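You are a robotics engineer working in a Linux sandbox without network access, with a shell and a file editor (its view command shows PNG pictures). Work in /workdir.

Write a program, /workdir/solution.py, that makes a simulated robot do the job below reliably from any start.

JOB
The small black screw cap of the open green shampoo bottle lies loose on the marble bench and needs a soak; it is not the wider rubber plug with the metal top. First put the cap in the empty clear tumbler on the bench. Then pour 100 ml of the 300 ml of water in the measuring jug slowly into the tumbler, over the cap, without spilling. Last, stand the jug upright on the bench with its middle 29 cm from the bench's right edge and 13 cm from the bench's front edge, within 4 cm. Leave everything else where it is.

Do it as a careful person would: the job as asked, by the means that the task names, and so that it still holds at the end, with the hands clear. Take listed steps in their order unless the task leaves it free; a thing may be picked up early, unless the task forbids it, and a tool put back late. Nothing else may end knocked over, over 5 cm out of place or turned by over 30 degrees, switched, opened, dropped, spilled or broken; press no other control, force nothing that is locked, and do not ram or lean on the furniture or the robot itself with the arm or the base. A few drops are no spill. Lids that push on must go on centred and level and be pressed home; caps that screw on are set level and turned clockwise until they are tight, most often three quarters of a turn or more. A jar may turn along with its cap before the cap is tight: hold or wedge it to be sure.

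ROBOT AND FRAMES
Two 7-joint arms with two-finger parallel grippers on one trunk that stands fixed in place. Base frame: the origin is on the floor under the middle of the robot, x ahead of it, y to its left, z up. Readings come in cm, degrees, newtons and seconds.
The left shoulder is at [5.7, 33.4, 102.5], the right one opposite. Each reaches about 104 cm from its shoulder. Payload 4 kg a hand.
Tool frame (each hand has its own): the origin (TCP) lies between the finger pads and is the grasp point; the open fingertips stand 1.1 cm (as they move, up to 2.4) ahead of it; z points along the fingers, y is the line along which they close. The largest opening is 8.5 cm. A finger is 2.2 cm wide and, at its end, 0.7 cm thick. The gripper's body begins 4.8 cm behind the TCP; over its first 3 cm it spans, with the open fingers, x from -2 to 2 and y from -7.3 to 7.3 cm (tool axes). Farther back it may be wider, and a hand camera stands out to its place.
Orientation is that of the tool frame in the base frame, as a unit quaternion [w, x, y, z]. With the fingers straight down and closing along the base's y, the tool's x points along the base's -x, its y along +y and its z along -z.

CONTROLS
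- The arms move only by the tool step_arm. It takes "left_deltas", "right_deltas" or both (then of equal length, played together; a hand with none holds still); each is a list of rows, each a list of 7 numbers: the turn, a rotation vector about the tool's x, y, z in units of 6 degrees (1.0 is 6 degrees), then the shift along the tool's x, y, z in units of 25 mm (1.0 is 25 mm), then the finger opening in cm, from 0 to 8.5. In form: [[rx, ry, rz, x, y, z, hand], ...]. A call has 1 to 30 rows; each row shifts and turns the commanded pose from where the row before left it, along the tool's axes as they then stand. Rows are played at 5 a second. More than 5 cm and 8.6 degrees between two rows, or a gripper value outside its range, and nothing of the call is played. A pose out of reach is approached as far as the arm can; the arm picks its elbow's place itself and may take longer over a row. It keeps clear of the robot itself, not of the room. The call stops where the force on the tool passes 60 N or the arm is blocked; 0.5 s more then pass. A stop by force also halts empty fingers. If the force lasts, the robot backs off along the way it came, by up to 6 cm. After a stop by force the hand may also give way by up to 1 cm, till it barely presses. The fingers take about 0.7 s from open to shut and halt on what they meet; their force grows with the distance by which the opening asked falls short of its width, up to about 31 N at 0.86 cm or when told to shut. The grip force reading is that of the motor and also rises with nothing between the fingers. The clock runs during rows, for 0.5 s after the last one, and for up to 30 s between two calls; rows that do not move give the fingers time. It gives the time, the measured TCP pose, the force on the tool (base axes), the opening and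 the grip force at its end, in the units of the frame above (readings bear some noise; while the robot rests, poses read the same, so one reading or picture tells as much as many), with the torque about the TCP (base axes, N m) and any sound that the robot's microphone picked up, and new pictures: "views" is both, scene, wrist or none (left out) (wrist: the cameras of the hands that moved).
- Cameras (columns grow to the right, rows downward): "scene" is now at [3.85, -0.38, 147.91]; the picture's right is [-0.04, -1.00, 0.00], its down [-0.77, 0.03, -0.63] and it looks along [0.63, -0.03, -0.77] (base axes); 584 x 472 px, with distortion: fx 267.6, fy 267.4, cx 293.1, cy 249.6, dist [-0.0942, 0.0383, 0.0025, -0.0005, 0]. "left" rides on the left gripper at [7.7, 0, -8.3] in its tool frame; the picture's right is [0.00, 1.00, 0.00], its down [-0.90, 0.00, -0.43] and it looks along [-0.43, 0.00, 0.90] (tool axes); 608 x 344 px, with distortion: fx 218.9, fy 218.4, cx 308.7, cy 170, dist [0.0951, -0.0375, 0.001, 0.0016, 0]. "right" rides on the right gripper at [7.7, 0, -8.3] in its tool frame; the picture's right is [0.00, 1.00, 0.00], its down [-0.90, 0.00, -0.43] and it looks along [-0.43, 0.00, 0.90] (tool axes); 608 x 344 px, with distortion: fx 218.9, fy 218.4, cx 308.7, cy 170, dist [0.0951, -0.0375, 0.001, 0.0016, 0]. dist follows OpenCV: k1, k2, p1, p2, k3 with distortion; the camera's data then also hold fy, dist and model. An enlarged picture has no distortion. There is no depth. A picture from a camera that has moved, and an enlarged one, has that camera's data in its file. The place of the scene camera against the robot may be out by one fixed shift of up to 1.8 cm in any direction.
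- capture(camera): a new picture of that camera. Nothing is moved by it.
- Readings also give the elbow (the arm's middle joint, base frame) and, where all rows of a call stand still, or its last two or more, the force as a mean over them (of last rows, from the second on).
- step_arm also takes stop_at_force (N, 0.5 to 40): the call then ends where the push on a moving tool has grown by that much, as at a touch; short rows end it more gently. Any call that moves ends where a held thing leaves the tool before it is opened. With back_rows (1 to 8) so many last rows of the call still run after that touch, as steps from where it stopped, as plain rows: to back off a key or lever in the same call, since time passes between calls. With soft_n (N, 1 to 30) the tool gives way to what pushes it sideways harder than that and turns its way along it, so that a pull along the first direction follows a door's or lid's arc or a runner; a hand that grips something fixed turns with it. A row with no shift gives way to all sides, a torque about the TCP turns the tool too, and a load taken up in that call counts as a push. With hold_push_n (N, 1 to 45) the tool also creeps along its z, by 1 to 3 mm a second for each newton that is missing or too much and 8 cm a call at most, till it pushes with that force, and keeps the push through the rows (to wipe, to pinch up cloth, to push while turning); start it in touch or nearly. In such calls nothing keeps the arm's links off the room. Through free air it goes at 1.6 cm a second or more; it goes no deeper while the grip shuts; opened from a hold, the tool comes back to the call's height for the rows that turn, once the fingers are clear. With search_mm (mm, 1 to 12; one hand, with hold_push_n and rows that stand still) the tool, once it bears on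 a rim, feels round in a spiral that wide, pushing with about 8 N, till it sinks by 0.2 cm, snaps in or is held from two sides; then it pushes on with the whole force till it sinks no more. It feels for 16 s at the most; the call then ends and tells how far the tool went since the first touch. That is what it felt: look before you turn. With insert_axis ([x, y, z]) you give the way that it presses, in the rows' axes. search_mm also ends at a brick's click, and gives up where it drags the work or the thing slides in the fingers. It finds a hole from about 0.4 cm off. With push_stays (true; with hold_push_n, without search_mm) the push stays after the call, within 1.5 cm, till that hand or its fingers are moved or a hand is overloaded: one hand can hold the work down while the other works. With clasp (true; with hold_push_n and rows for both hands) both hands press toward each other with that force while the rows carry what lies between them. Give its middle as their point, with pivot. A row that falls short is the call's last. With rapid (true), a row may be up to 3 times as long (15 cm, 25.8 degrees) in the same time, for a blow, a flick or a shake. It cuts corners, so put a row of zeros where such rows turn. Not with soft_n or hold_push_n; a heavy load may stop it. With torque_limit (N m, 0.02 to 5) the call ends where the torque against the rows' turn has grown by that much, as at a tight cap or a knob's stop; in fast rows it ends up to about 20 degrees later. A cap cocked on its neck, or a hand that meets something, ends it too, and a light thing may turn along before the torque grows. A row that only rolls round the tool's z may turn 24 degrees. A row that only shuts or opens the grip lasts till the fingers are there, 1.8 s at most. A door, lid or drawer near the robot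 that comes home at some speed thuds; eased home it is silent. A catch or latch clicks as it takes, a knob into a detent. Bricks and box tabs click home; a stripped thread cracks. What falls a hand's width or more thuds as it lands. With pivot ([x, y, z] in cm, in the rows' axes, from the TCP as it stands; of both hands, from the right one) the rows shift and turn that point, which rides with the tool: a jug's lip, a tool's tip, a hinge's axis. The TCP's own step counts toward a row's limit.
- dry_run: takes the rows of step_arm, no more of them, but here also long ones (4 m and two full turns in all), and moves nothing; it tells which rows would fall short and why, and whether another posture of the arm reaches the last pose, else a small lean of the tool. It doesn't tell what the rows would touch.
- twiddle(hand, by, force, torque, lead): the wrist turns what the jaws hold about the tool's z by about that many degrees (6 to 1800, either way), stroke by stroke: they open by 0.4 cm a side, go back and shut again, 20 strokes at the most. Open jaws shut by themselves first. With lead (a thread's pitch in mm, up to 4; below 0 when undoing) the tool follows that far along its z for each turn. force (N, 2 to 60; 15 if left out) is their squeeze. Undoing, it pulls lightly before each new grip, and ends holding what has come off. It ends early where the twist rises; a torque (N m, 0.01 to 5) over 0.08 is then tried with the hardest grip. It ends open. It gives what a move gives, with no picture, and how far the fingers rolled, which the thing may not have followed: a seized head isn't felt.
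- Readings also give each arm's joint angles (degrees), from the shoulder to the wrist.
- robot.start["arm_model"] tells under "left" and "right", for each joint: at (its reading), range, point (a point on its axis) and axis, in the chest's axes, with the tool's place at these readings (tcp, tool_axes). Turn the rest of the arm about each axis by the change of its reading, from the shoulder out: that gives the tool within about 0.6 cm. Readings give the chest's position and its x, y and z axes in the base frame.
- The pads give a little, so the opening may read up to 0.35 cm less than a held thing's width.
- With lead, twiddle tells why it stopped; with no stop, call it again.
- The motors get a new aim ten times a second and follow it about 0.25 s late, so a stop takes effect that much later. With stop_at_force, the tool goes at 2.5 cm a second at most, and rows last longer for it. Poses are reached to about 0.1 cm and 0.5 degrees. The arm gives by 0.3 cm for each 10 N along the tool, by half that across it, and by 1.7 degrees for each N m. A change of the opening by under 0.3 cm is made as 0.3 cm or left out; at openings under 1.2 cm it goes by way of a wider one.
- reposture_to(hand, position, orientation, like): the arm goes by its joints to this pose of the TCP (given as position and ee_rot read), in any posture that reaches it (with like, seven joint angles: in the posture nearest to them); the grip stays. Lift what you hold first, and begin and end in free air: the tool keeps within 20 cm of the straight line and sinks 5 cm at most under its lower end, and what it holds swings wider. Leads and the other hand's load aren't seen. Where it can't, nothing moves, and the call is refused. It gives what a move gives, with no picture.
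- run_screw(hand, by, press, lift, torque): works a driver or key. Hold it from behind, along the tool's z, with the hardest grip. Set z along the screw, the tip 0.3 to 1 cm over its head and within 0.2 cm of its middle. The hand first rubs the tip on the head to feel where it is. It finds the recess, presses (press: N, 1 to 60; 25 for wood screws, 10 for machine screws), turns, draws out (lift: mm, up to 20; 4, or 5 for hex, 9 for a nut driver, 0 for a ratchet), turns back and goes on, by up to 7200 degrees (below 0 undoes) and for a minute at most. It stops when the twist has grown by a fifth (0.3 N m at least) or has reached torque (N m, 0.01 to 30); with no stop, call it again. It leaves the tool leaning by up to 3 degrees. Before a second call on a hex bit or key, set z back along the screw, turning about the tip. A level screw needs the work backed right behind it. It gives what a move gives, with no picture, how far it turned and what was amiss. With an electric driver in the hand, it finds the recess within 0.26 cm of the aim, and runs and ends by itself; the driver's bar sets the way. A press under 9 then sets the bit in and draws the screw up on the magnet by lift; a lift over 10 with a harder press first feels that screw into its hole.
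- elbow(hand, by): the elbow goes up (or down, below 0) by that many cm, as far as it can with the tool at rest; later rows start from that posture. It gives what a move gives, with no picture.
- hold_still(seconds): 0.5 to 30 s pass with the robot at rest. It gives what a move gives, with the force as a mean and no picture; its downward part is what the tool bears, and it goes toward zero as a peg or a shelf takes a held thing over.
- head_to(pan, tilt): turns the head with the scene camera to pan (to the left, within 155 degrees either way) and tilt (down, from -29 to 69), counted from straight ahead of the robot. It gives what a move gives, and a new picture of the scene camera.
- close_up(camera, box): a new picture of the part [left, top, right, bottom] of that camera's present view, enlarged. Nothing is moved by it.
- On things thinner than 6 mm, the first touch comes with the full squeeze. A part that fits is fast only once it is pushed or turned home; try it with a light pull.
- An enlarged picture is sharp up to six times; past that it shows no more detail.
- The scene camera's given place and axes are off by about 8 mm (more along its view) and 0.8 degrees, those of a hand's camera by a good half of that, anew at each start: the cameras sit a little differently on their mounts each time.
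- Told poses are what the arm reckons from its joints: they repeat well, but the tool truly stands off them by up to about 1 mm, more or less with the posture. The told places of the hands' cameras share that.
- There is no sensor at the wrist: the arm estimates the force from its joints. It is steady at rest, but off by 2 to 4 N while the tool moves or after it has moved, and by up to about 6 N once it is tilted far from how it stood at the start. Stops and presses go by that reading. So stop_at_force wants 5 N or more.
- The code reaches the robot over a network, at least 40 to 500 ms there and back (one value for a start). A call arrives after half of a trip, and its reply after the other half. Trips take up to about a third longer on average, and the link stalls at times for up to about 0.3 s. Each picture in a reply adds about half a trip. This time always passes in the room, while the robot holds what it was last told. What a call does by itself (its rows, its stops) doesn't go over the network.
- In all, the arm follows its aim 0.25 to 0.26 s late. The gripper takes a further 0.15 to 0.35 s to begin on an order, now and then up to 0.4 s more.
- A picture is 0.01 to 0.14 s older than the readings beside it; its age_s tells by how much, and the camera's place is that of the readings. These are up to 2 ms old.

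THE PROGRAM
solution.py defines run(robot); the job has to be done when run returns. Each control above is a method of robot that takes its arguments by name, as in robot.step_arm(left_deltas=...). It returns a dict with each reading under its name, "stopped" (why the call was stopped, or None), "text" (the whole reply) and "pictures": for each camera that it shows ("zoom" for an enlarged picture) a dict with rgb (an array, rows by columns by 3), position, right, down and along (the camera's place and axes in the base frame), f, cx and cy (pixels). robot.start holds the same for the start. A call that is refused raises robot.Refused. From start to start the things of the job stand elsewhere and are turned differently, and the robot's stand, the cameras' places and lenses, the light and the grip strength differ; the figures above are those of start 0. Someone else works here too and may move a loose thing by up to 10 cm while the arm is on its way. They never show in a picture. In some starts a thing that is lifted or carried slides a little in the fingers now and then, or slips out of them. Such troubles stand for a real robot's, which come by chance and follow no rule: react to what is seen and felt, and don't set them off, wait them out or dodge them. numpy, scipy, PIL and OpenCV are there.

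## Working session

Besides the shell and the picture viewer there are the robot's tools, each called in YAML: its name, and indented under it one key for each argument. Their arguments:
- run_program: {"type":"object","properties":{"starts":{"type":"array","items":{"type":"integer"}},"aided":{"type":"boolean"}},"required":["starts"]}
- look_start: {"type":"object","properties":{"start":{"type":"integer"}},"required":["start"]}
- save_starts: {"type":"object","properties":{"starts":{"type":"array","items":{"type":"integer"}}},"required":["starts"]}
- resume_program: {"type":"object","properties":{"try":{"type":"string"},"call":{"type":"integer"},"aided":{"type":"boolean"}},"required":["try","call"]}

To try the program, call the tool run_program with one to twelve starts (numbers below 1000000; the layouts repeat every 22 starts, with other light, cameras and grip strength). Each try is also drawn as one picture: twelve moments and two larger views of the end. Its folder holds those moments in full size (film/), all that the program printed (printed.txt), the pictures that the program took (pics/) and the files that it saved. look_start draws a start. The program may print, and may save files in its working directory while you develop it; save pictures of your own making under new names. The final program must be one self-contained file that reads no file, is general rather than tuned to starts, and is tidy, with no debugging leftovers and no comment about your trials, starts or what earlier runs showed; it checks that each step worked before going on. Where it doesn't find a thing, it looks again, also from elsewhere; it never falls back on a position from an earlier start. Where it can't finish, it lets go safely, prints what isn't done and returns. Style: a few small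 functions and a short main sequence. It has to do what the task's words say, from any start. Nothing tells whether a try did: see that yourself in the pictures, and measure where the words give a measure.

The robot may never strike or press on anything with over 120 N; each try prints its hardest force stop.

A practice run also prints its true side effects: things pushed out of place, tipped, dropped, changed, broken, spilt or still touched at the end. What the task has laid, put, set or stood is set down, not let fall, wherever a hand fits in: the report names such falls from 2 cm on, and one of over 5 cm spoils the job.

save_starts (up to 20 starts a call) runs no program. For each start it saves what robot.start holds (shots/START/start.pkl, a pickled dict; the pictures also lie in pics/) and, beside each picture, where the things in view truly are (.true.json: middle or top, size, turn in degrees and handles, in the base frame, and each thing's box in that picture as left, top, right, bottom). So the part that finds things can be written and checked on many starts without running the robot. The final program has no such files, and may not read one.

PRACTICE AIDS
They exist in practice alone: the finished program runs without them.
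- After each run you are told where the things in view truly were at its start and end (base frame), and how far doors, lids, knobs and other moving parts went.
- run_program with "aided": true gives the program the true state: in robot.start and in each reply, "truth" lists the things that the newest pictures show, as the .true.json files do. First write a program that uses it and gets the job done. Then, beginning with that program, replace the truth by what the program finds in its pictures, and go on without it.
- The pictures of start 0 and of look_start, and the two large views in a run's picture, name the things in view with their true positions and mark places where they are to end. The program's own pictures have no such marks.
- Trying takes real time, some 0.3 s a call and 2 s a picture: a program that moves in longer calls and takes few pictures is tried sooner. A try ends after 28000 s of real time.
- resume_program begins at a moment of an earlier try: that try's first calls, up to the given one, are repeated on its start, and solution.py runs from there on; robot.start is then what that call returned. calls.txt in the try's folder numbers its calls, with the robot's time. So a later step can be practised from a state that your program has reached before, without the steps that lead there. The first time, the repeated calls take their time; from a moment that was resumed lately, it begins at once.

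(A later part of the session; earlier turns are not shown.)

View /tmp/m0.png

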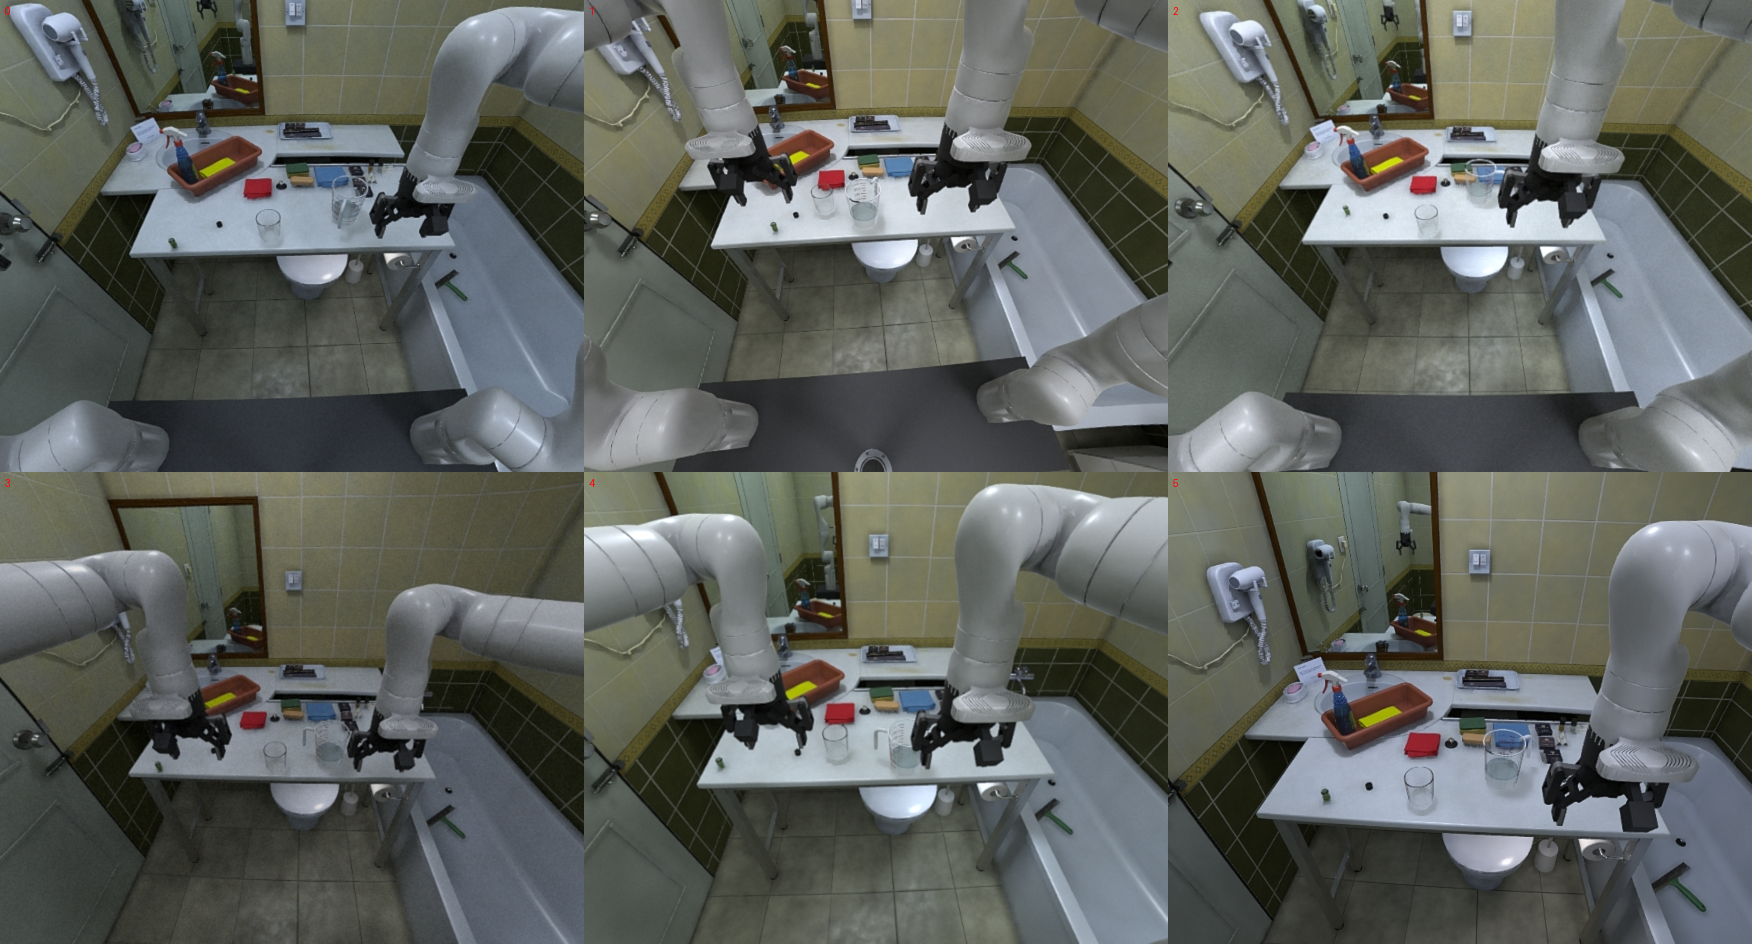

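```bash
cd /workdir; python3 -c "
from PIL import Image, ImageDraw
import pickle, numpy as np
W=Image.new('RGB',(600*3,270*8))
for i in range(22):
    s=pickle.load(open(f'shots/{i}/start.pkl','rb'))
    p=s['pictures']['scene']
    d=np.array([80,0,80])-p['position']
    u=p['cx']+p['f']*d@p['right']/(d@p['along']); v=p['cy']+p['f']*d@p['down']/(d@p['along'])
    h=p['f']*0.62
    im=Image.fromarray(p['rgb']).crop((u-h,v-h*0.5,u+h,v+h*.4)).resize((600,270),Image.LANCZOS); ImageDraw.Draw(im).text((5,5),str(i),fill='red')
    W.paste(im,(600*(i%3),270*(i//3)))
W.crop((0,0,1800,1080)).save('/tmp/m0.png');W.crop((0,1080,1800,2160)).save('/tmp/m1.png')
"
```

```text
(no output)
```

View /tmp/m0.png

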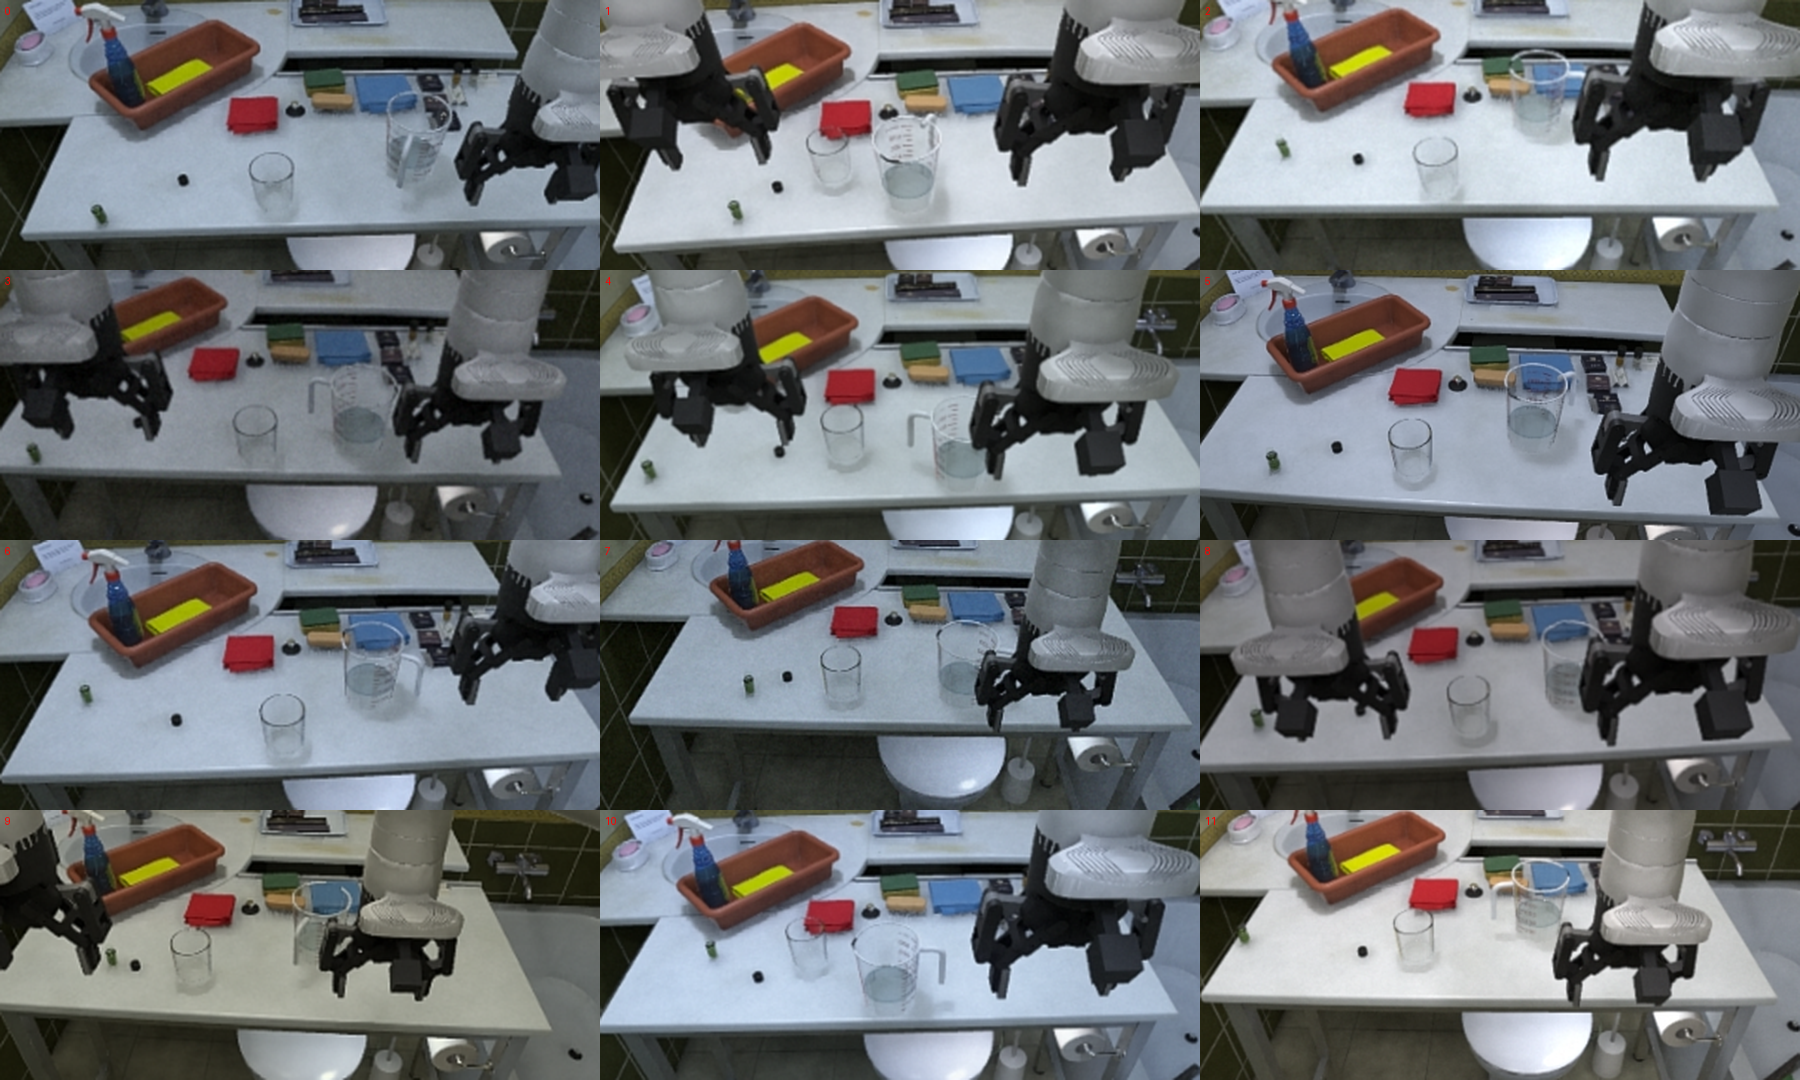

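View /tmp/m1.png

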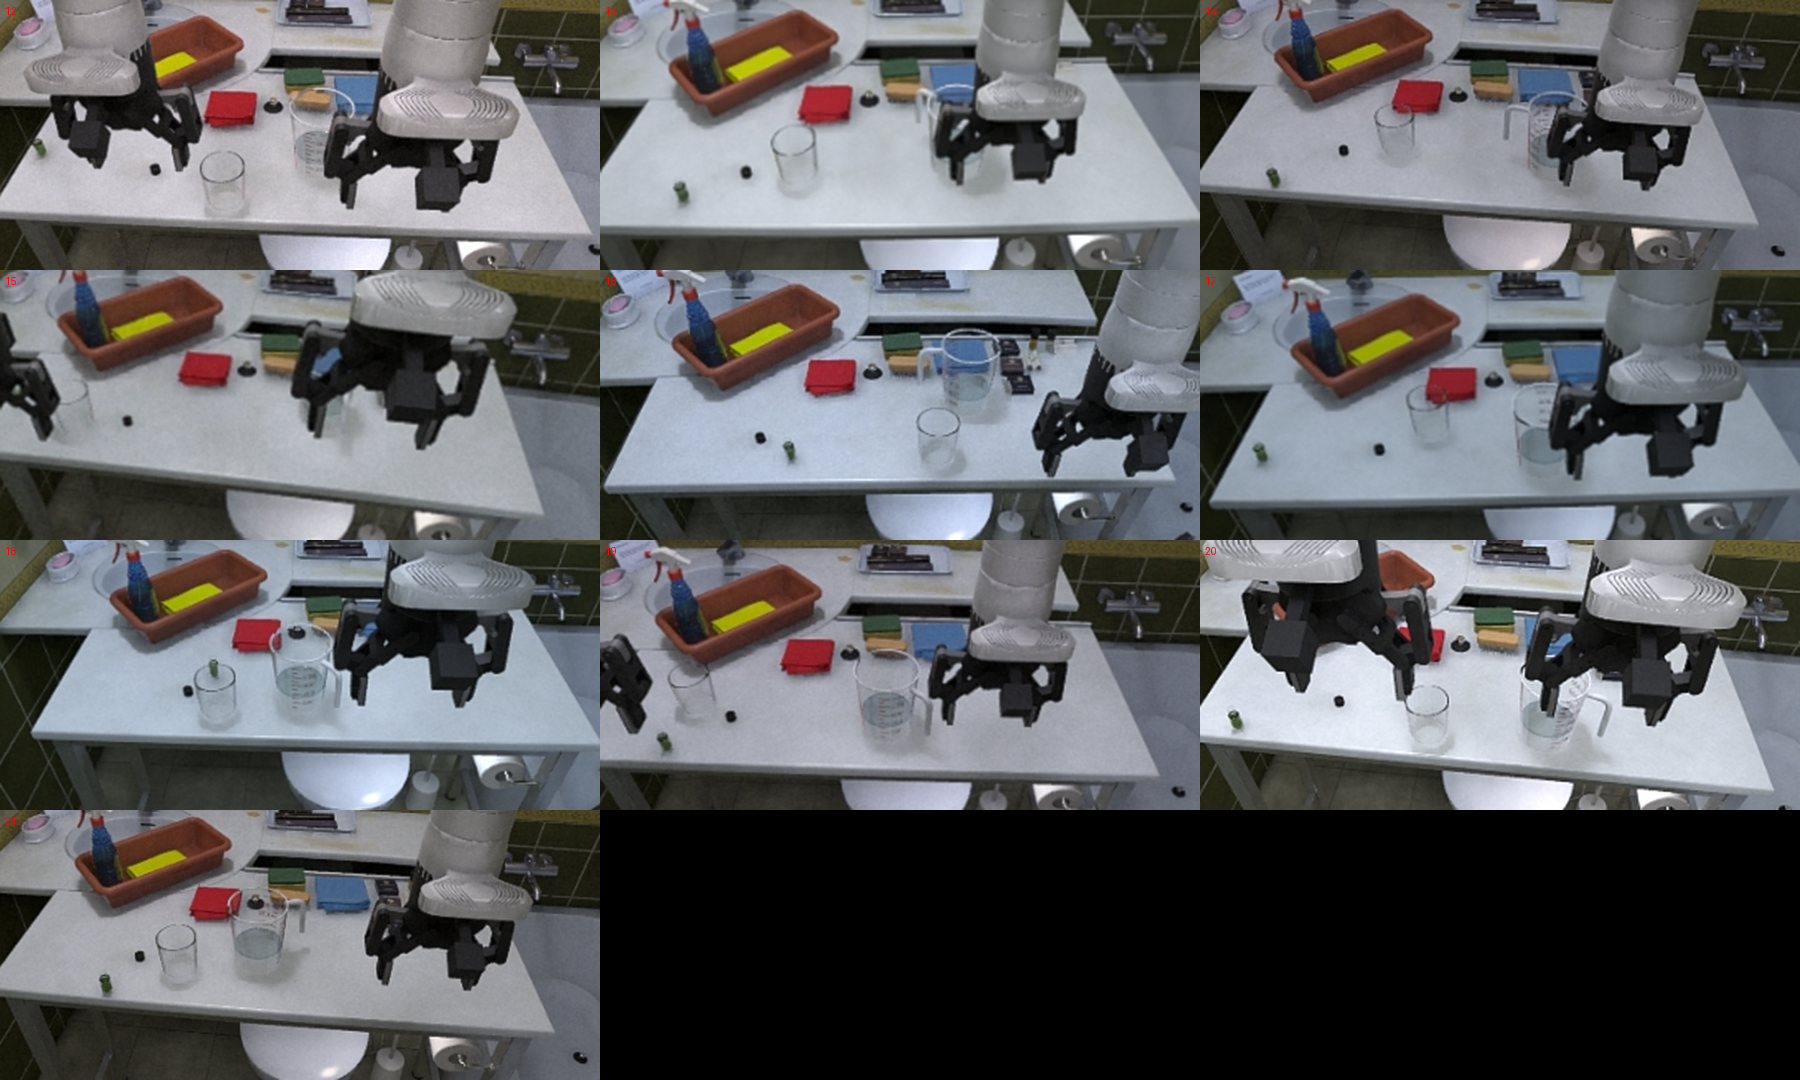

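```bash
mkdir -p /workdir/dev; cd /workdir; cat > dev/lib0.py <<'EOF'
import numpy as np, cv2, pickle, time
from scipy.spatial.transform import Rotation as Rot
np.set_printoptions(precision=2, suppress=True, linewidth=160)
UP=np.array([0,0,1.])
def unit(v): v=np.asarray(v,float); return v/np.linalg.norm(v)
def heading(a): return np.array([np.cos(np.radians(a)),np.sin(np.radians(a)),0])
def rot(axis,deg): return Rot.from_rotvec(unit(axis)*np.radians(deg)).as_matrix()
def tool(az,dip,flip=False):
    """fingers point along heading az, dip degrees under level; camera under/behind unless flip"""
    z=heading(az)*np.cos(np.radians(dip))-UP*np.sin(np.radians(dip))
    y=heading(az+90)*(-1 if flip else 1)
    return np.column_stack([np.cross(y,z),y,z])
class Bot:
    def __init__(s,robot):
        s.r=robot; s.last=dict(robot.start); s.open={h:min(8.5,s.last[h+'_opening']) for h in('left','right')}; s.n=0; s.log=[]
    def upd(s,r):
        s.last.update(r); return r
    def pose(s,h):
        w,x,y,z=s.last[h+'_ee_rot']
        return np.array(s.last[h+'_position'],float),Rot.from_quat([x,y,z,w]).as_matrix()
    def rows(s,h,way,opening,v=3.5,w=7):
        p,R=s.pose(h); rows=[]
        for q,Q in way:
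            q=np.array(q,float); rv=Rot.from_matrix(R.T@Q).as_rotvec()
            n=max(1,int(np.ceil(max(np.linalg.norm(q-p)/v,np.degrees(np.linalg.norm(rv))/w))))
            d=(q-p)/n; S=Rot.from_rotvec(rv/n).as_matrix()
            for i in range(n):
                rows.append([*(np.degrees(rv)/n/6),*(R.T@d/2.5),opening]); R=R@S
            p=q
        return [[float(a) for a in r] for r in rows]
    def move(s,h,way,opening=None,v=3.5,w=7,**kw):
        if opening is not None: s.open[h]=opening
        rows=s.rows(h,way,s.open[h],v,w)
        for i in range(0,len(rows),30):
            r=s.upd(s.r.step_arm(**{h+'_deltas':rows[i:i+30]},**kw))
            if r['stopped']: print('STOP',r['stopped']); break
        p,R=s.pose(h)
        print('move',h,'t',r['time_s'],'p',p,'err',p-way[-1][0],'rot',np.degrees(Rot.from_matrix(R.T@way[-1][1]).as_rotvec()),'F',r[h+'_ft_force'],'T',r[h+'_ft_torque'],'open',r[h+'_opening'],r[h+'_grip_force'],'q',r[h+'_joint angles'])
        return r
    def grip(s,h,o,n=1):
        s.open[h]=o
        r=s.upd(s.r.step_arm(**{h+'_deltas':[[0,0,0,0,0,0,o]]*n}))
        print('grip',h,o,r[h+'_opening'],r[h+'_grip_force'],'F',r[h+'_ft_force'],'T',r[h+'_ft_torque'],r['stopped']); return r
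    def keep(s,name,r,cam):
        pic=r['pictures'][cam]; s.n+=1
        st={k:v for k,v in s.last.items() if k not in('pictures','arm_model')}
        pickle.dump(dict(pic=pic,state=st,truth=r.get('truth')),open(f'{name}.pkl','wb'))
        cv2.imwrite(f'{name}.png',pic['rgb'][...,::-1]); return pic
    def cap(s,cam,name):
        return s.keep(name,s.r.capture(camera=cam),cam)
    def zoom(s,cam,box,name):
        return s.keep(name,s.r.close_up(camera=cam,box=[int(round(b)) for b in box]),'zoom')
    def zoom_at(s,cam,pic,P,size,name):
        u,v=project(pic,P); h=pic['f']*size/2/np.linalg.norm(np.array(P)-pic['position'])
        H,W=pic['rgb'].shape[:2]
        a=W/H
        return s.zoom(cam,[max(0,u-h*a),max(0,v-h),min(W,u+h*a),min(H,v+h)],name)
def project(pic,P):
    d=np.asarray(P,float)-pic['position']; z=d@pic['along']; x=d@pic['right']/z; y=d@pic['down']/z
    if 'dist' in pic and pic['dist'] is not None:
        k1,k2,p1,p2,k3=pic['dist']; r2=x*x+y*y; g=1+k1*r2+k2*r2*r2+k3*r2**3
        x,y=x*g+2*p1*x*y+p2*(r2+2*x*x),y*g+p1*(r2+2*y*y)+2*p2*x*y
    return np.stack([pic['cx']+pic['f']*x,pic['cy']+pic.get('fy',pic['f'])*y],-1)
def thing(r,name):
    t=r['truth']; t=t['things'] if isinstance(t,dict) else t
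    for x in t:
        if x['name']==name: return x
EOF
cat > solution.py <<'EOF'
import os, sys
def run(robot):
    print(os.getcwd(), os.listdir('.'), os.path.exists('/workdir/dev/lib0.py'), [a for a in dir(robot)])
    print(robot.start['truth'])
    r=robot.close_up(camera='scene',box=[300,150,400,250])
    print({k:(v if k!='rgb' else v.shape) for k,v in r['pictures']['zoom'].items()}, r.keys(), r['text'])
    r=robot.close_up(camera='right',box=[300,150,400,200])
    print({k:(v if k!='rgb' else v.shape) for k,v in r['pictures']['zoom'].items()}, r.keys(), r['text'])
    r=robot.dry_run(right_deltas=[[0,0,0,-10,0,0,8.5],[0,0,0,-10,0,0,8.5]])
    print(r)
    r=robot.step_arm(right_deltas=[[0,0,0,0,-1,0,8.5]]*3)
    print(r)
    r=robot.hold_still(seconds=1)
    print(r)
EOF
```

```text
(no output)
```

run_program:
  starts: [0]
  aided: true

```text
start 0: the program ran to its end; ended at 4 s after 5 calls; force stops 0; side effects: none; picture: runs/004_start0/film.png
truly, at the start (base frame, cm): lid middle [72.0, 24.0, 80.8], turned -90.0 degrees; tumbler middle [66.2, 5.6, 84.6], turned 119.0 degrees; measuring jug middle [72.5, -20.8, 87.3], turned 158.0 degrees; front strip top [72.8, -2.7, 80.0], turned -90.0 degrees; bathroom door middle [27.5, 82.1, 100.4], turned to 0.0 degrees (shut 0.0, open 88.0); door knob middle [57.4, 81.5, 98.5], turned to -0.0 degrees (shut 0.0, open 60.0)
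truly, at the end (base frame, cm): lid middle [72.0, 24.0, 80.8], turned -90.0 degrees; tumbler middle [66.2, 5.6, 84.6], turned 119.0 degrees; measuring jug middle [72.5, -20.8, 87.3], turned 158.0 degrees; front strip top [72.8, -2.7, 80.0], turned -90.0 degrees; bathroom door middle [27.5, 82.1, 100.4], turned to 0.0 degrees (shut 0.0, open 88.0); door knob middle [57.4, 81.5, 98.5], turned to -0.0 degrees (shut 0.0, open 60.0)
truly, parts that move: bathroom door turns from 0 (shut) to 88 (open) degrees: 0 at the start, 0 to 0 on the way, 0 at the end; door knob turns from 0 (shut) to 60 (open) degrees: -0 at the start, -0 to -0 on the way, -0 at the end
rce: [0.3, -0.5, -0.1]\nleft_mean force: [0.36, -0.43, -0.13]\nleft_ft_torque: [0.14, 0.04, -0.03]\nleft_opening: 8.51\nleft_grip_force: 0.0\nleft_joint angles: [-34.8, 4.3, 7.1, 87.4, -0.6, 88.4, -138.0]\nleft_elbow: [8.3, 35.3, 144.4]\nright_position: [39.4, -31.24, 110.25]\nright_ee_rot: [0.0, 0.0, 1.0, 0.001]\nright_ft_force: [-1.7, 2.6, 1.9]\nright_mean force: [-1.7, 2.64, 1.98]\nright_ft_torque: [-0.37, -0.16, -0.06]\nright_opening: 8.51\nright_grip_force: 0.0\nright_joint angles: [-62.0, 20.9, -88.6, 91.5, 20.8, 88.0, 152.8]\nright_elbow: [11.68, -46.19, 141.99]\nchest position: [0.0, 0.01, 102.49]\nchest axes: [[1.0, 0.0, 0.0], [0.0, 1.0, 0.0], [0.0, 0.0, 1.0]]\nhead pan, tilt: [-2.3, 50.6]', 'time_s': 4.2, 'left_position': [32.15, 55.77, 112.6], 'left_ee_rot': [0.0, 0.0, 1.0, 0.0], 'left_ft_force': [0.3, -0.5, -0.1], 'left_mean force': [0.36, -0.43, -0.13], 'left_ft_torque': [0.14, 0.04, -0.03], 'left_opening': 8.51, 'left_grip_force': 0.0, 'left_joint angles': [-34.8, 4.3, 7.1, 87.4, -0.6, 88.4, -138.0], 'left_elbow': [8.3, 35.3, 144.4], 'right_position': [39.4, -31.24, 110.25], 'right_ee_rot': [0.0, 0.0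, 1.0, 0.001], 'right_ft_force': [-1.7, 2.6, 1.9], 'right_mean force': [-1.7, 2.64, 1.98], 'right_ft_torque': [-0.37, -0.16, -0.06], 'right_opening': 8.51, 'right_grip_force': 0.0, 'right_joint angles': [-62.0, 20.9, -88.6, 91.5, 20.8, 88.0, 152.8], 'right_elbow': [11.68, -46.19, 141.99], 'chest position': [0.0, 0.01, 102.49], 'chest axes': [[1.0, 0.0, 0.0], [0.0, 1.0, 0.0], [0.0, 0.0, 1.0]], 'head pan, tilt': [-2.3, 50.6], 'truth': [{'name': 'lid', 'centre': [72.0, 24.0, 80.8], 'size': [2.1, 2.1, 1.6], 'yaw': -90.0, 'tilt': 0, 'foot_top_z': [80.0, 81.6]}, {'name': 'tumbler', 'centre': [66.2, 5.6, 84.6], 'size': [8.0, 7.8, 9.2], 'yaw': 119.0, 'tilt': 0, 'foot_top_z': [80.0, 89.2]}, {'name': 'measuring jug', 'centre': [72.5, -20.8, 87.3], 'size': [16.6, 11.5, 14.5], 'yaw': 158.0, 'tilt': 0, 'foot_top_z': [80.0, 94.5], 'handles': [[65.5, -17.9, 88.5]]}, {'name': 'front strip', 'top': [72.8, -2.7, 80.0], 'size': [111.0, 25.0], 'yaw': -90.0}, {'name': 'bathroom door', 'centre': [27.5, 82.1, 100.4], 'handles': [[57.4, 75.7, 98.5]], 'moves': 'turns', 'axis': [0.0, 0.0, -1.0], 'pivot': [-7.7, 79.4, 0.0], 'now': 0.0, 'shut_open': [0.0, 88.0]}, {'name': 'door knob', 'centre': [57.4, 81.5, 98.5], 'handles': [[57.4, 75.5, 98.5]], 'moves': 'turns', 'axis': [0.0, -1.0, 0.0], 'pivot': [57.4, 80.2, 98.5], 'now': -0.0, 'shut_open': [0.0, 60.0]}], 'pictures': {}}
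```

```bash
cd /workdir; ls -R runs/004_start0 | head -40; cut -c1-1500 runs/004_start0/printed.txt | head -8; cat runs/004_start0/calls.txt
```

```text
runs/004_start0:
calls.txt
film
film.png
pics
printed.txt
solution.py

runs/004_start0/film:
00_0s.png
01_0s.png
02_0s.png
03_0s.png
04_0s.png
05_0s.png
06_4s.png
07_4s.png
08_4s.png
09_4s.png
10_4s.png
11_4s.png

runs/004_start0/pics:
000_left.json
000_left.png
000_right.json
000_right.png
000_scene.json
000_scene.png
001_zoom.json
001_zoom.png
002_zoom.json
002_zoom.png
/workdir/runs/004_start0 ['.link', 'solution.py', 'printed.txt', 'pics'] True ['Refused', '__class__', '__delattr__', '__dict__', '__dir__', '__doc__', '__eq__', '__firstlineno__', '__format__', '__ge__', '__getattr__', '__getattribute__', '__getstate__', '__gt__', '__hash__', '__init__', '__init_subclass__', '__le__', '__lt__', '__module__', '__ne__', '__new__', '__reduce__', '__reduce_ex__', '__repr__', '__setattr__', '__sizeof__', '__static_attributes__', '__str__', '__subclasshook__', '__weakref__', '_answer', '_n', 'start']
[{'name': 'lid', 'centre': [72.0, 24.0, 80.8], 'size': [2.1, 2.1, 1.6], 'yaw': -90.0, 'tilt': 0, 'foot_top_z': [80.0, 81.6]}, {'name': 'tumbler', 'centre': [66.2, 5.6, 84.6], 'size': [8.0, 7.8, 9.2], 'yaw': 119.0, 'tilt': 0, 'foot_top_z': [80.0, 89.2]}, {'name': 'measuring jug', 'centre': [72.5, -20.8, 87.3], 'size': [16.6, 11.5, 14.5], 'yaw': 158.0, 'tilt': 0, 'foot_top_z': [80.0, 94.5], 'handles': [[65.5, -17.9, 88.5]]}, {'name': 'front strip', 'top': [72.8, -2.7, 80.0], 'size': [111.0, 25.0], 'yaw': -90.0}, {'name': 'bathroom door', 'centre': [27.5, 82.1, 100.4], 'handles': [[57.4, 75.7, 98.5]], 'moves': 'turns', 'axis': [0.0, 0.0, -1.0], 'pivot': [-7.7, 79.4, 0.0], 'now': 0.0, 'shut_open': [0.0, 88.0]}, {'name': 'door knob',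 'centre': [57.4, 81.5, 98.5], 'handles': [[57.4, 75.5, 98.5]], 'moves': 'turns', 'axis': [0.0, -1.0, 0.0], 'pivot': [57.4, 80.2, 98.5], 'now': -0.0, 'shut_open': [0.0, 60.0]}]
{'position': array([  3.85,  -0.38, 147.91]), 'right': array([-0.0407, -0.9992,  0.    ]), 'down': array([-0.772 ,  0.0314, -0.6348]), 'along': array([ 0.6343, -0.0258, -0.7726]), 'f': 1231.4, 'cx': 22.8, 'cy': 473.1, 'age_s': 0.026, 'rgb': (475, 584, 3)} dict_keys(['stopped', 'text', '4.60 times; it has an f, cx and cy of its own', 'truth', 'pictures']) 4.60 times; it has an f, cx and cy of its own
{'position': array([ 31.73, -23.72, 118.46]), 'right': array([-0.0023,  1.    ,  0.0033]), 'down': array([9.024e-01, 7.000e-04, 4.310e-01]), 'along': array([ 0.431 ,  0.0039, -0.9023]), 'f': 1352.2, 'cx': 53.3, 'cy': 141.8, 'age_s': 0.017, 'rgb': (346, 608, 3)} dict_keys(['stopped', 'text', '6.18 times; it has an f, cx and cy of its own', 'truth', 'pictures']) 6.18 times; it has an f, cx and cy of its own
{'stopped': None, 'text': 'right hand would fall short: row 2 (row 2: joint 6 at its end (1 is at the shoulder); short by 21.9 cm and 0.0 degrees; no clear posture reaches the last pose from here)', 'right hand would fall short': 'row 2 (row 2: joint 6 at its end (1 is at the shoulder); short by 21.9 cm and 0.0 degrees; no clear posture reaches the last pose from here)', 'truth': [{'name': 'lid', 'centre': [72.0, 24.0, 80.8], 'size': [2.1, 2.1, 1.6], 'yaw': -90.0, 'tilt': 0, 'foot_top_z': [80.0, 81.6]}, {'name': 'tumbler', 'centre': [66.2, 5.6, 84.6], 'size': [8.0, 7.8, 9.2], 'yaw': 119.0, 'tilt': 0, 'foot_top_z': [80.0, 89.2]}, {'name': 'measuring jug', 'centre': [72.5, -20.8, 87.3], 'size': [16.6, 11.5, 14.5], 'yaw': 158.0, 'tilt': 0, 'foot_top_z': [80.0, 94.5], 'handles': [[65.5, -17.9, 88.5]]}, {'name':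 'front strip', 'top': [72.8, -2.7, 80.0], 'size': [111.0, 25.0], 'yaw': -90.0}, {'name': 'bathroom door', 'centre': [27.5, 82.1, 100.4], 'handles': [[57.4, 75.7, 98.5]], 'moves': 'turns', 'axis': [0.0, 0.0, -1.0], 'pivot': [-7.7, 79.4, 0.0], 'now': 0.0, 'shut_open': [0.0, 88.0]}, {'name': 'door knob', 'centre': [57.4, 81.5, 98.5], 'handles': [[57.4, 75.5, 98.5]], 'moves': 'turns', 'axis': [0.0, -1.0, 0.0], 'pivot': [57.4, 80.2, 98.5], 'now': -0.0, 'shut_open': [0.0, 60.0]}], 'pictures': {}}
{'stopped': None, 'text': "time_s: 2.5\nleft_position: [32.16, 55.77, 112.6]\nleft_ee_rot: [0.0, 0.0, 1.0, 0.0]\nleft_ft_force: [0.4, -0.5, -0.1]\nleft_ft_torque: [0.12, 0.03, -0.03]\nleft_opening: 8.51\nleft_grip_force: 0.0\nleft_joint angles: [-34.8, 4.3, 7.2, 87.4, -0.6, 88.4, -138.0]\nleft_elbow: [8.3, 35.3, 144.4]\nright_position: [39.42, -31.28, 110.26]\nright_ee_rot: [0.001, 0.0, 1.0, 0.001]\nright_ft_force: [-1.7, 2.4, 1.8]\nright_ft_torque: [-0.36, -0.14, -0.06]\nright_opening: 8.51\nright_grip_force: 0.0\nright_joint angles: [-62.2, 20.9, -88.7, 91.5, 20.8, 88.0, 152.8]\nright_elbow: [11.69, -46.31, 142.01]\nright joints allow a turn about the tool's z of: [350.0, -60.0]\nchest position: [0.0, 0.01, 102.49]\nchest axes: [[1.0, 0.0, 0.0], [0.0, 1.0, 0.0], [0.0, 0.0, 1.0]]\nhead pan, tilt: [-2.3, 50.6]", 'time_s': 2.5, 'left_position': [32.16, 55.77, 112.6], 'left_ee_rot': [0.0, 0.0, 1.0, 0.0], 'left_ft_force': [0.4, -0.5, -0.1], 'left_ft_torque': [0.12, 0.03, -0.03], 'left_opening': 8.51, 'left_grip_force': 0.0, 'left_joint angles': [-34.8, 4.3, 7.2, 87.4, -0.6, 88.4, -138.0], 'left_elbow': [8.3, 35.3, 144.4], 'right_position': [39.42, -31.28, 110.26], 'right_ee_rot': [0.001, 0.0, 1.0, 0.001], 'right_ft_force': [-1.7, 2.4, 1.8], 'right_ft_torque': [-0.36, -0.14, -0.06], 'right_opening':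 8.51, 'right_grip_force': 0.0, 'right_joint angles': [-62.2, 20.9, -88.7, 91.5, 20.8, 88.0, 152.8], 'right_elbow': [11.69, -46.31, 142.01], "right joints allow a turn about the tool's
{'stopped': None, 'text': 'time_s: 4.2\nleft_position: [32.15, 55.77, 112.6]\nleft_ee_rot: [0.0, 0.0, 1.0, 0.0]\nleft_ft_force: [0.3, -0.5, -0.1]\nleft_mean force: [0.36, -0.43, -0.13]\nleft_ft_torque: [0.14, 0.04, -0.03]\nleft_opening: 8.51\nleft_grip_force: 0.0\nleft_joint angles: [-34.8, 4.3, 7.1, 87.4, -0.6, 88.4, -138.0]\nleft_elbow: [8.3, 35.3, 144.4]\nright_position: [39.4, -31.24, 110.25]\nright_ee_rot: [0.0, 0.0, 1.0, 0.001]\nright_ft_force: [-1.7, 2.6, 1.9]\nright_mean force: [-1.7, 2.64, 1.98]\nright_ft_torque: [-0.37, -0.16, -0.06]\nright_opening: 8.51\nright_grip_force: 0.0\nright_joint angles: [-62.0, 20.9, -88.6, 91.5, 20.8, 88.0, 152.8]\nright_elbow: [11.68, -46.19, 141.99]\nchest position: [0.0, 0.01, 102.49]\nchest axes: [[1.0, 0.0, 0.0], [0.0, 1.0, 0.0], [0.0, 0.0, 1.0]]\nhead pan, tilt: [-2.3, 50.6]', 'time_s': 4.2, 'left_position': [32.15, 55.77, 112.6], 'left_ee_rot': [0.0, 0.0, 1.0, 0.0], 'left_ft_force': [0.3, -0.5, -0.1], 'left_mean force': [0.36, -0.43, -0.13], 'left_ft_torque': [0.14, 0.04, -0.03], 'left_opening': 8.51, 'left_grip_force': 0.0, 'left_joint angles': [-34.8, 4.3, 7.1, 87.4, -0.6, 88.4, -138.0], 'left_elbow': [8.3, 35.3, 144.4], 'right_position': [39.4, -31.24, 110.25], 'right_ee_rot': [0.0, 0.0, 1.0, 0.001], 'right_ft_force': [-1.7, 2.6, 1.9], 'right_mean force': [-1.7, 2.64, 1.98], 'right_ft_torque': [-0.37, -0.16, -0.06], 'right_opening': 8.51, 'right_grip_force': 0.0, 'right_joint angles': [-62.0, 20.9, -88.6, 91.5, 20.8, 88.0, 152.
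1 0.2 s close_up
2 0.6 s close_up
3 1.0 s dry_run
4 2.5 s step_arm
5 4.2 s hold_still
```

```bash
cd /workdir; cat > solution.py <<'EOF'
import sys; sys.path.insert(0,'/workdir/dev')
from lib0 import *
def run(robot):
    b=Bot(robot); st=robot.start
    jug=np.array(thing(st,'measuring jug')['centre']); tum=np.array(thing(st,'tumbler')['centre']); lid=np.array(thing(st,'lid')['centre'])
    b.move('right',[([35,-50,115],tool(0,90))])
    r=b.upd(robot.head_to(pan=0,tilt=42)); pic=b.keep('scene',r,'scene')
    b.zoom_at('scene',pic,jug,25,'s_jug'); b.zoom_at('scene',pic,tum,18,'s_tum')
    b.zoom_at('scene',pic,[85,0,80],55,'s_mid')
    b.move('right',[([48,-25,105],tool(20,60)),([52,-12,91],tool(30,25.5))])
    pic=b.cap('right','r1'); b.zoom_at('right',pic,jug,20,'r1_jug');b.zoom_at('right',pic,tum,14,'r1_tum')
    b.move('right',[([55,-1,91],tool(0,25.5))])
    pic=b.cap('right','r2'); b.zoom_at('right',pic,jug,20,'r2_jug');b.zoom_at('right',pic,tum,14,'r2_tum')
    b.move('right',[([55,-1,108],tool(0,60)),([72,-1,108],tool(0,100))])
    pic=b.cap('right','r3'); b.zoom_at('right',pic,jug+[0,0,7],18,'r3_jug')
    b.move('right',[([55,-20,108],tool(20,60)),([60,-24,98],tool(60,35)),([70.6,-24,92],tool(90,25.5))])
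    pic=b.cap('right','r4'); b.zoom_at('right',pic,jug,22,'r4_jug')
    b.move('left',[([60,30,100],tool(-45,90)),([72,27,92],tool(-90,80))],opening=2.1)
    b.move('right',[([55,-20,108],tool(60,35)),([52,5,100],tool(50,25.5))])
    b.move('left',[([66,22,96],tool(50,90))],opening=2.1)
    pic=b.cap('right','r5'); b.zoom_at('right',pic,[66,22,102],22,'r5_grip')
    b.grip('left',3.0,4); b.zoom_at('right',pic,[66,22,102],22,'r5_grip3')
    b.grip('left',8.5,4); b.zoom_at('right',pic,[66,22,102],22,'r5_grip8')
    b.move('left',[([66,22,96],tool(-40,90))],opening=2.1)
    b.zoom_at('right',pic,[66,22,106],34,'r5_side')
EOF
```

```text
(no output)
```

run_program:
  starts: [10]
  aided: true

```text
start 10: the program ran to its end; ended at 44 s after 30 calls; force stops 0; side effects: none; picture: runs/005_start10/film.png
truly, at the start (base frame, cm): lid middle [77.0, 29.0, 80.8], turned -90.0 degrees; tumbler middle [82.0, 18.7, 84.6], turned -158.0 degrees; measuring jug middle [70.6, -0.6, 87.3], turned -90.0 degrees; front strip top [77.8, 2.2, 80.0], turned -90.0 degrees; bathroom door middle [32.5, 87.1, 100.4], turned to 0.0 degrees (shut 0.0, open 88.0)
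truly, at the end (base frame, cm): lid middle [77.0, 29.0, 80.8], turned -90.0 degrees; tumbler middle [82.0, 18.7, 84.6], turned -158.0 degrees; measuring jug middle [70.6, -0.6, 87.3], turned -90.0 degrees; front strip top [77.8, 2.2, 80.0], turned -90.0 degrees; shampoo miniature middle [84.4, 40.5, 82.7], turned -119.0 degrees; toilet cloth middle [97.3, 15.9, 81.2], its own corners [[92.6, 21.6, 80.3], [92.1, 20.7, 80.8], [90.5, 19.9, 81.0], [92.4, 21.6, 82.0]], 28% lying open; basin plug middle [99.0, 6.5, 81.3], turned -90.0 degrees; nail brush middle [99.5, -2.0, 81.7], turned -96.0 degrees; spray cleaner middle [103.4, 45.5, 92.7], turned 90.0 degrees
truly, parts that move: bathroom door turns from 0 (shut) to 88 (open) degrees: 0 at the start, 0 to 0 on the way, 0 at the end; empty soap box flap turns from 0 (shut) to 88 (open) degrees: 62 at the start, 62 to 62 on the way, 62 at the end; spray trigger turns from 0 (shut) to 20 (open) degrees: -0 at the start, -0 to -0 on the way, -0 at the end
move right t 3.6 p [ 34.98 -50.06 114.92] err [-0.02 -0.06 -0.08] rot [ 0.23 -0.11  0.11] F [-0.3, 0.6, 1.0] T [-0.07, 0.01, -0.02] open 8.53 0.1 q [82.6, -29.6, 74.1, 85.9, 28.7, 101.4, 175.5]
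move right t 10.9 p [ 51.09 -15.29  94.73] err [-0.91 -3.29  3.73] rot [-1.91 -8.99 -2.03] F [3.0, -1.2, 0.6] T [0.15, 0.06, 0.09] open 8.53 0.1 q [138.5, -53.7, 93.5, 144.9, 136.1, 56.8, 72.0]
move right t 14.1 p [53.43 -6.51 92.36] err [-1.57 -5.51  1.36] rot [ 9.45 -3.43  5.3 ] F [1.0, 0.3, 0.4] T [0.07, -0.21, -0.01] open 8.53 0.1 q [175.2, -73.9, 94.7, 135.7, 135.0, 106.3, 62.8]
move right t 17.2 p [ 54.76  -2.07 105.08] err [-17.24  -1.07  -2.92] rot [ 0.67 46.    1.83] F [0.9, 0.1, 0.1] T [0.07, -0.01, -0.29] open 8.53 0.0 q [175.5, -45.3, 92.6, 94.8, 81.6, 82.7, 90.7]
move right t 21.7 p [ 59.34 -23.57  99.03] err [-11.26   0.43   7.03] rot [-28.93 -11.72 -19.28] F [1.1, -1.6, -0.4] T [0.27, -0.09, 0.22] open 8.53 0.0 q [134.9, -101.8, 43.1, 109.0, 89.8, 85.9, 175.7]
move left t 27.3 p [72.06 26.98 92.08] err [ 0.06 -0.02  0.08] rot [-0.09 -0.02 -0.07] F [-2.4, 0.5, -0.3] T [-0.21, -0.33, 0.31] open 2.07 0.0 q [-3.3, 56.6, -12.4, 40.1, 0.4, 83.3, -93.5]
move right t 30.4 p [ 52.12   5.07 100.  ] err [0.12 0.07 0.  ] rot [-0.06  0.06 -0.16] F [2.3, -2.6, 0.3] T [0.32, -0.3, 0.47] open 8.53 0.0 q [168.7, -97.0, 59.4, 127.8, 133.2, 84.7, 124.8]
move left t 35.5 p [67.29 23.02 95.2 ] err [ 1.29  1.02 -0.8 ] rot [ -2.88   0.96 -29.35] F [0.2, 3.7, -0.9] T [-0.49, 0.0, 0.07] open 2.07 0.1 q [34.8, 73.4, 108.3, 57.7, -87.9, 112.6, -175.1]
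grip left 3.0 2.99 0.2 F [0.0, 3.7, -0.7] T [-0.51, -0.02, 0.07] None
grip left 8.5 8.53 0.0 F [-0.1, 3.7, -0.6] T [-0.5, -0.03, 0.07] None
move left t 43.4 p [65.96 21.94 95.94] err [-0.04 -0.06 -0.06] rot [-0.11  0.04 -0.24] F [-0.4, 1.0, -0.1] T [-0.04, -0.04, -0.01] open 2.11 0.0 q [36.7, 63.4, 86.9, 55.7, -66.0, 102.3, -118.9]
```

```bash
cd /workdir; cat > dev/mos.py <<'EOF'
import sys, cv2, numpy as np
def mosaic(ims,cols,out='/tmp/m.png',w=None):
    if w: ims=[cv2.resize(i,(w,int(i.shape[0]*w/i.shape[1])),interpolation=cv2.INTER_AREA if w<i.shape[1] else cv2.INTER_CUBIC) for i in ims]
    rows=[ims[i:i+cols] for i in range(0,len(ims),cols)]
    W=max(sum(i.shape[1] for i in r) for r in rows); out_=[]
    for r in rows:
        H=max(i.shape[0] for i in r); c=np.zeros((H,W,3),np.uint8); x=0
        for i in r: c[:i.shape[0],x:x+i.shape[1]]=i; x+=i.shape[1]
        out_.append(c)
    cv2.imwrite(out,np.vstack(out_))
if __name__=='__main__':
    cols=int(sys.argv[1]); w=int(sys.argv[2]); ims=[]
    for f in sys.argv[3:]:
        i=cv2.imread(f); cv2.putText(i,f.split('/')[-1][:-4],(4,14),0,.5,(0,0,255),1); ims.append(i)
    mosaic(ims,cols,w=w or None)
EOF
cd runs/005_start10; python3 ../../dev/mos.py 3 0 s_jug.png s_tum.png s_mid.png r1.png r1_jug.png r1_tum.png r2_jug.png r3_jug.png r4_jug.png r5_grip.png r5_grip8.png r5_side.png
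```

```text
(no output)
```

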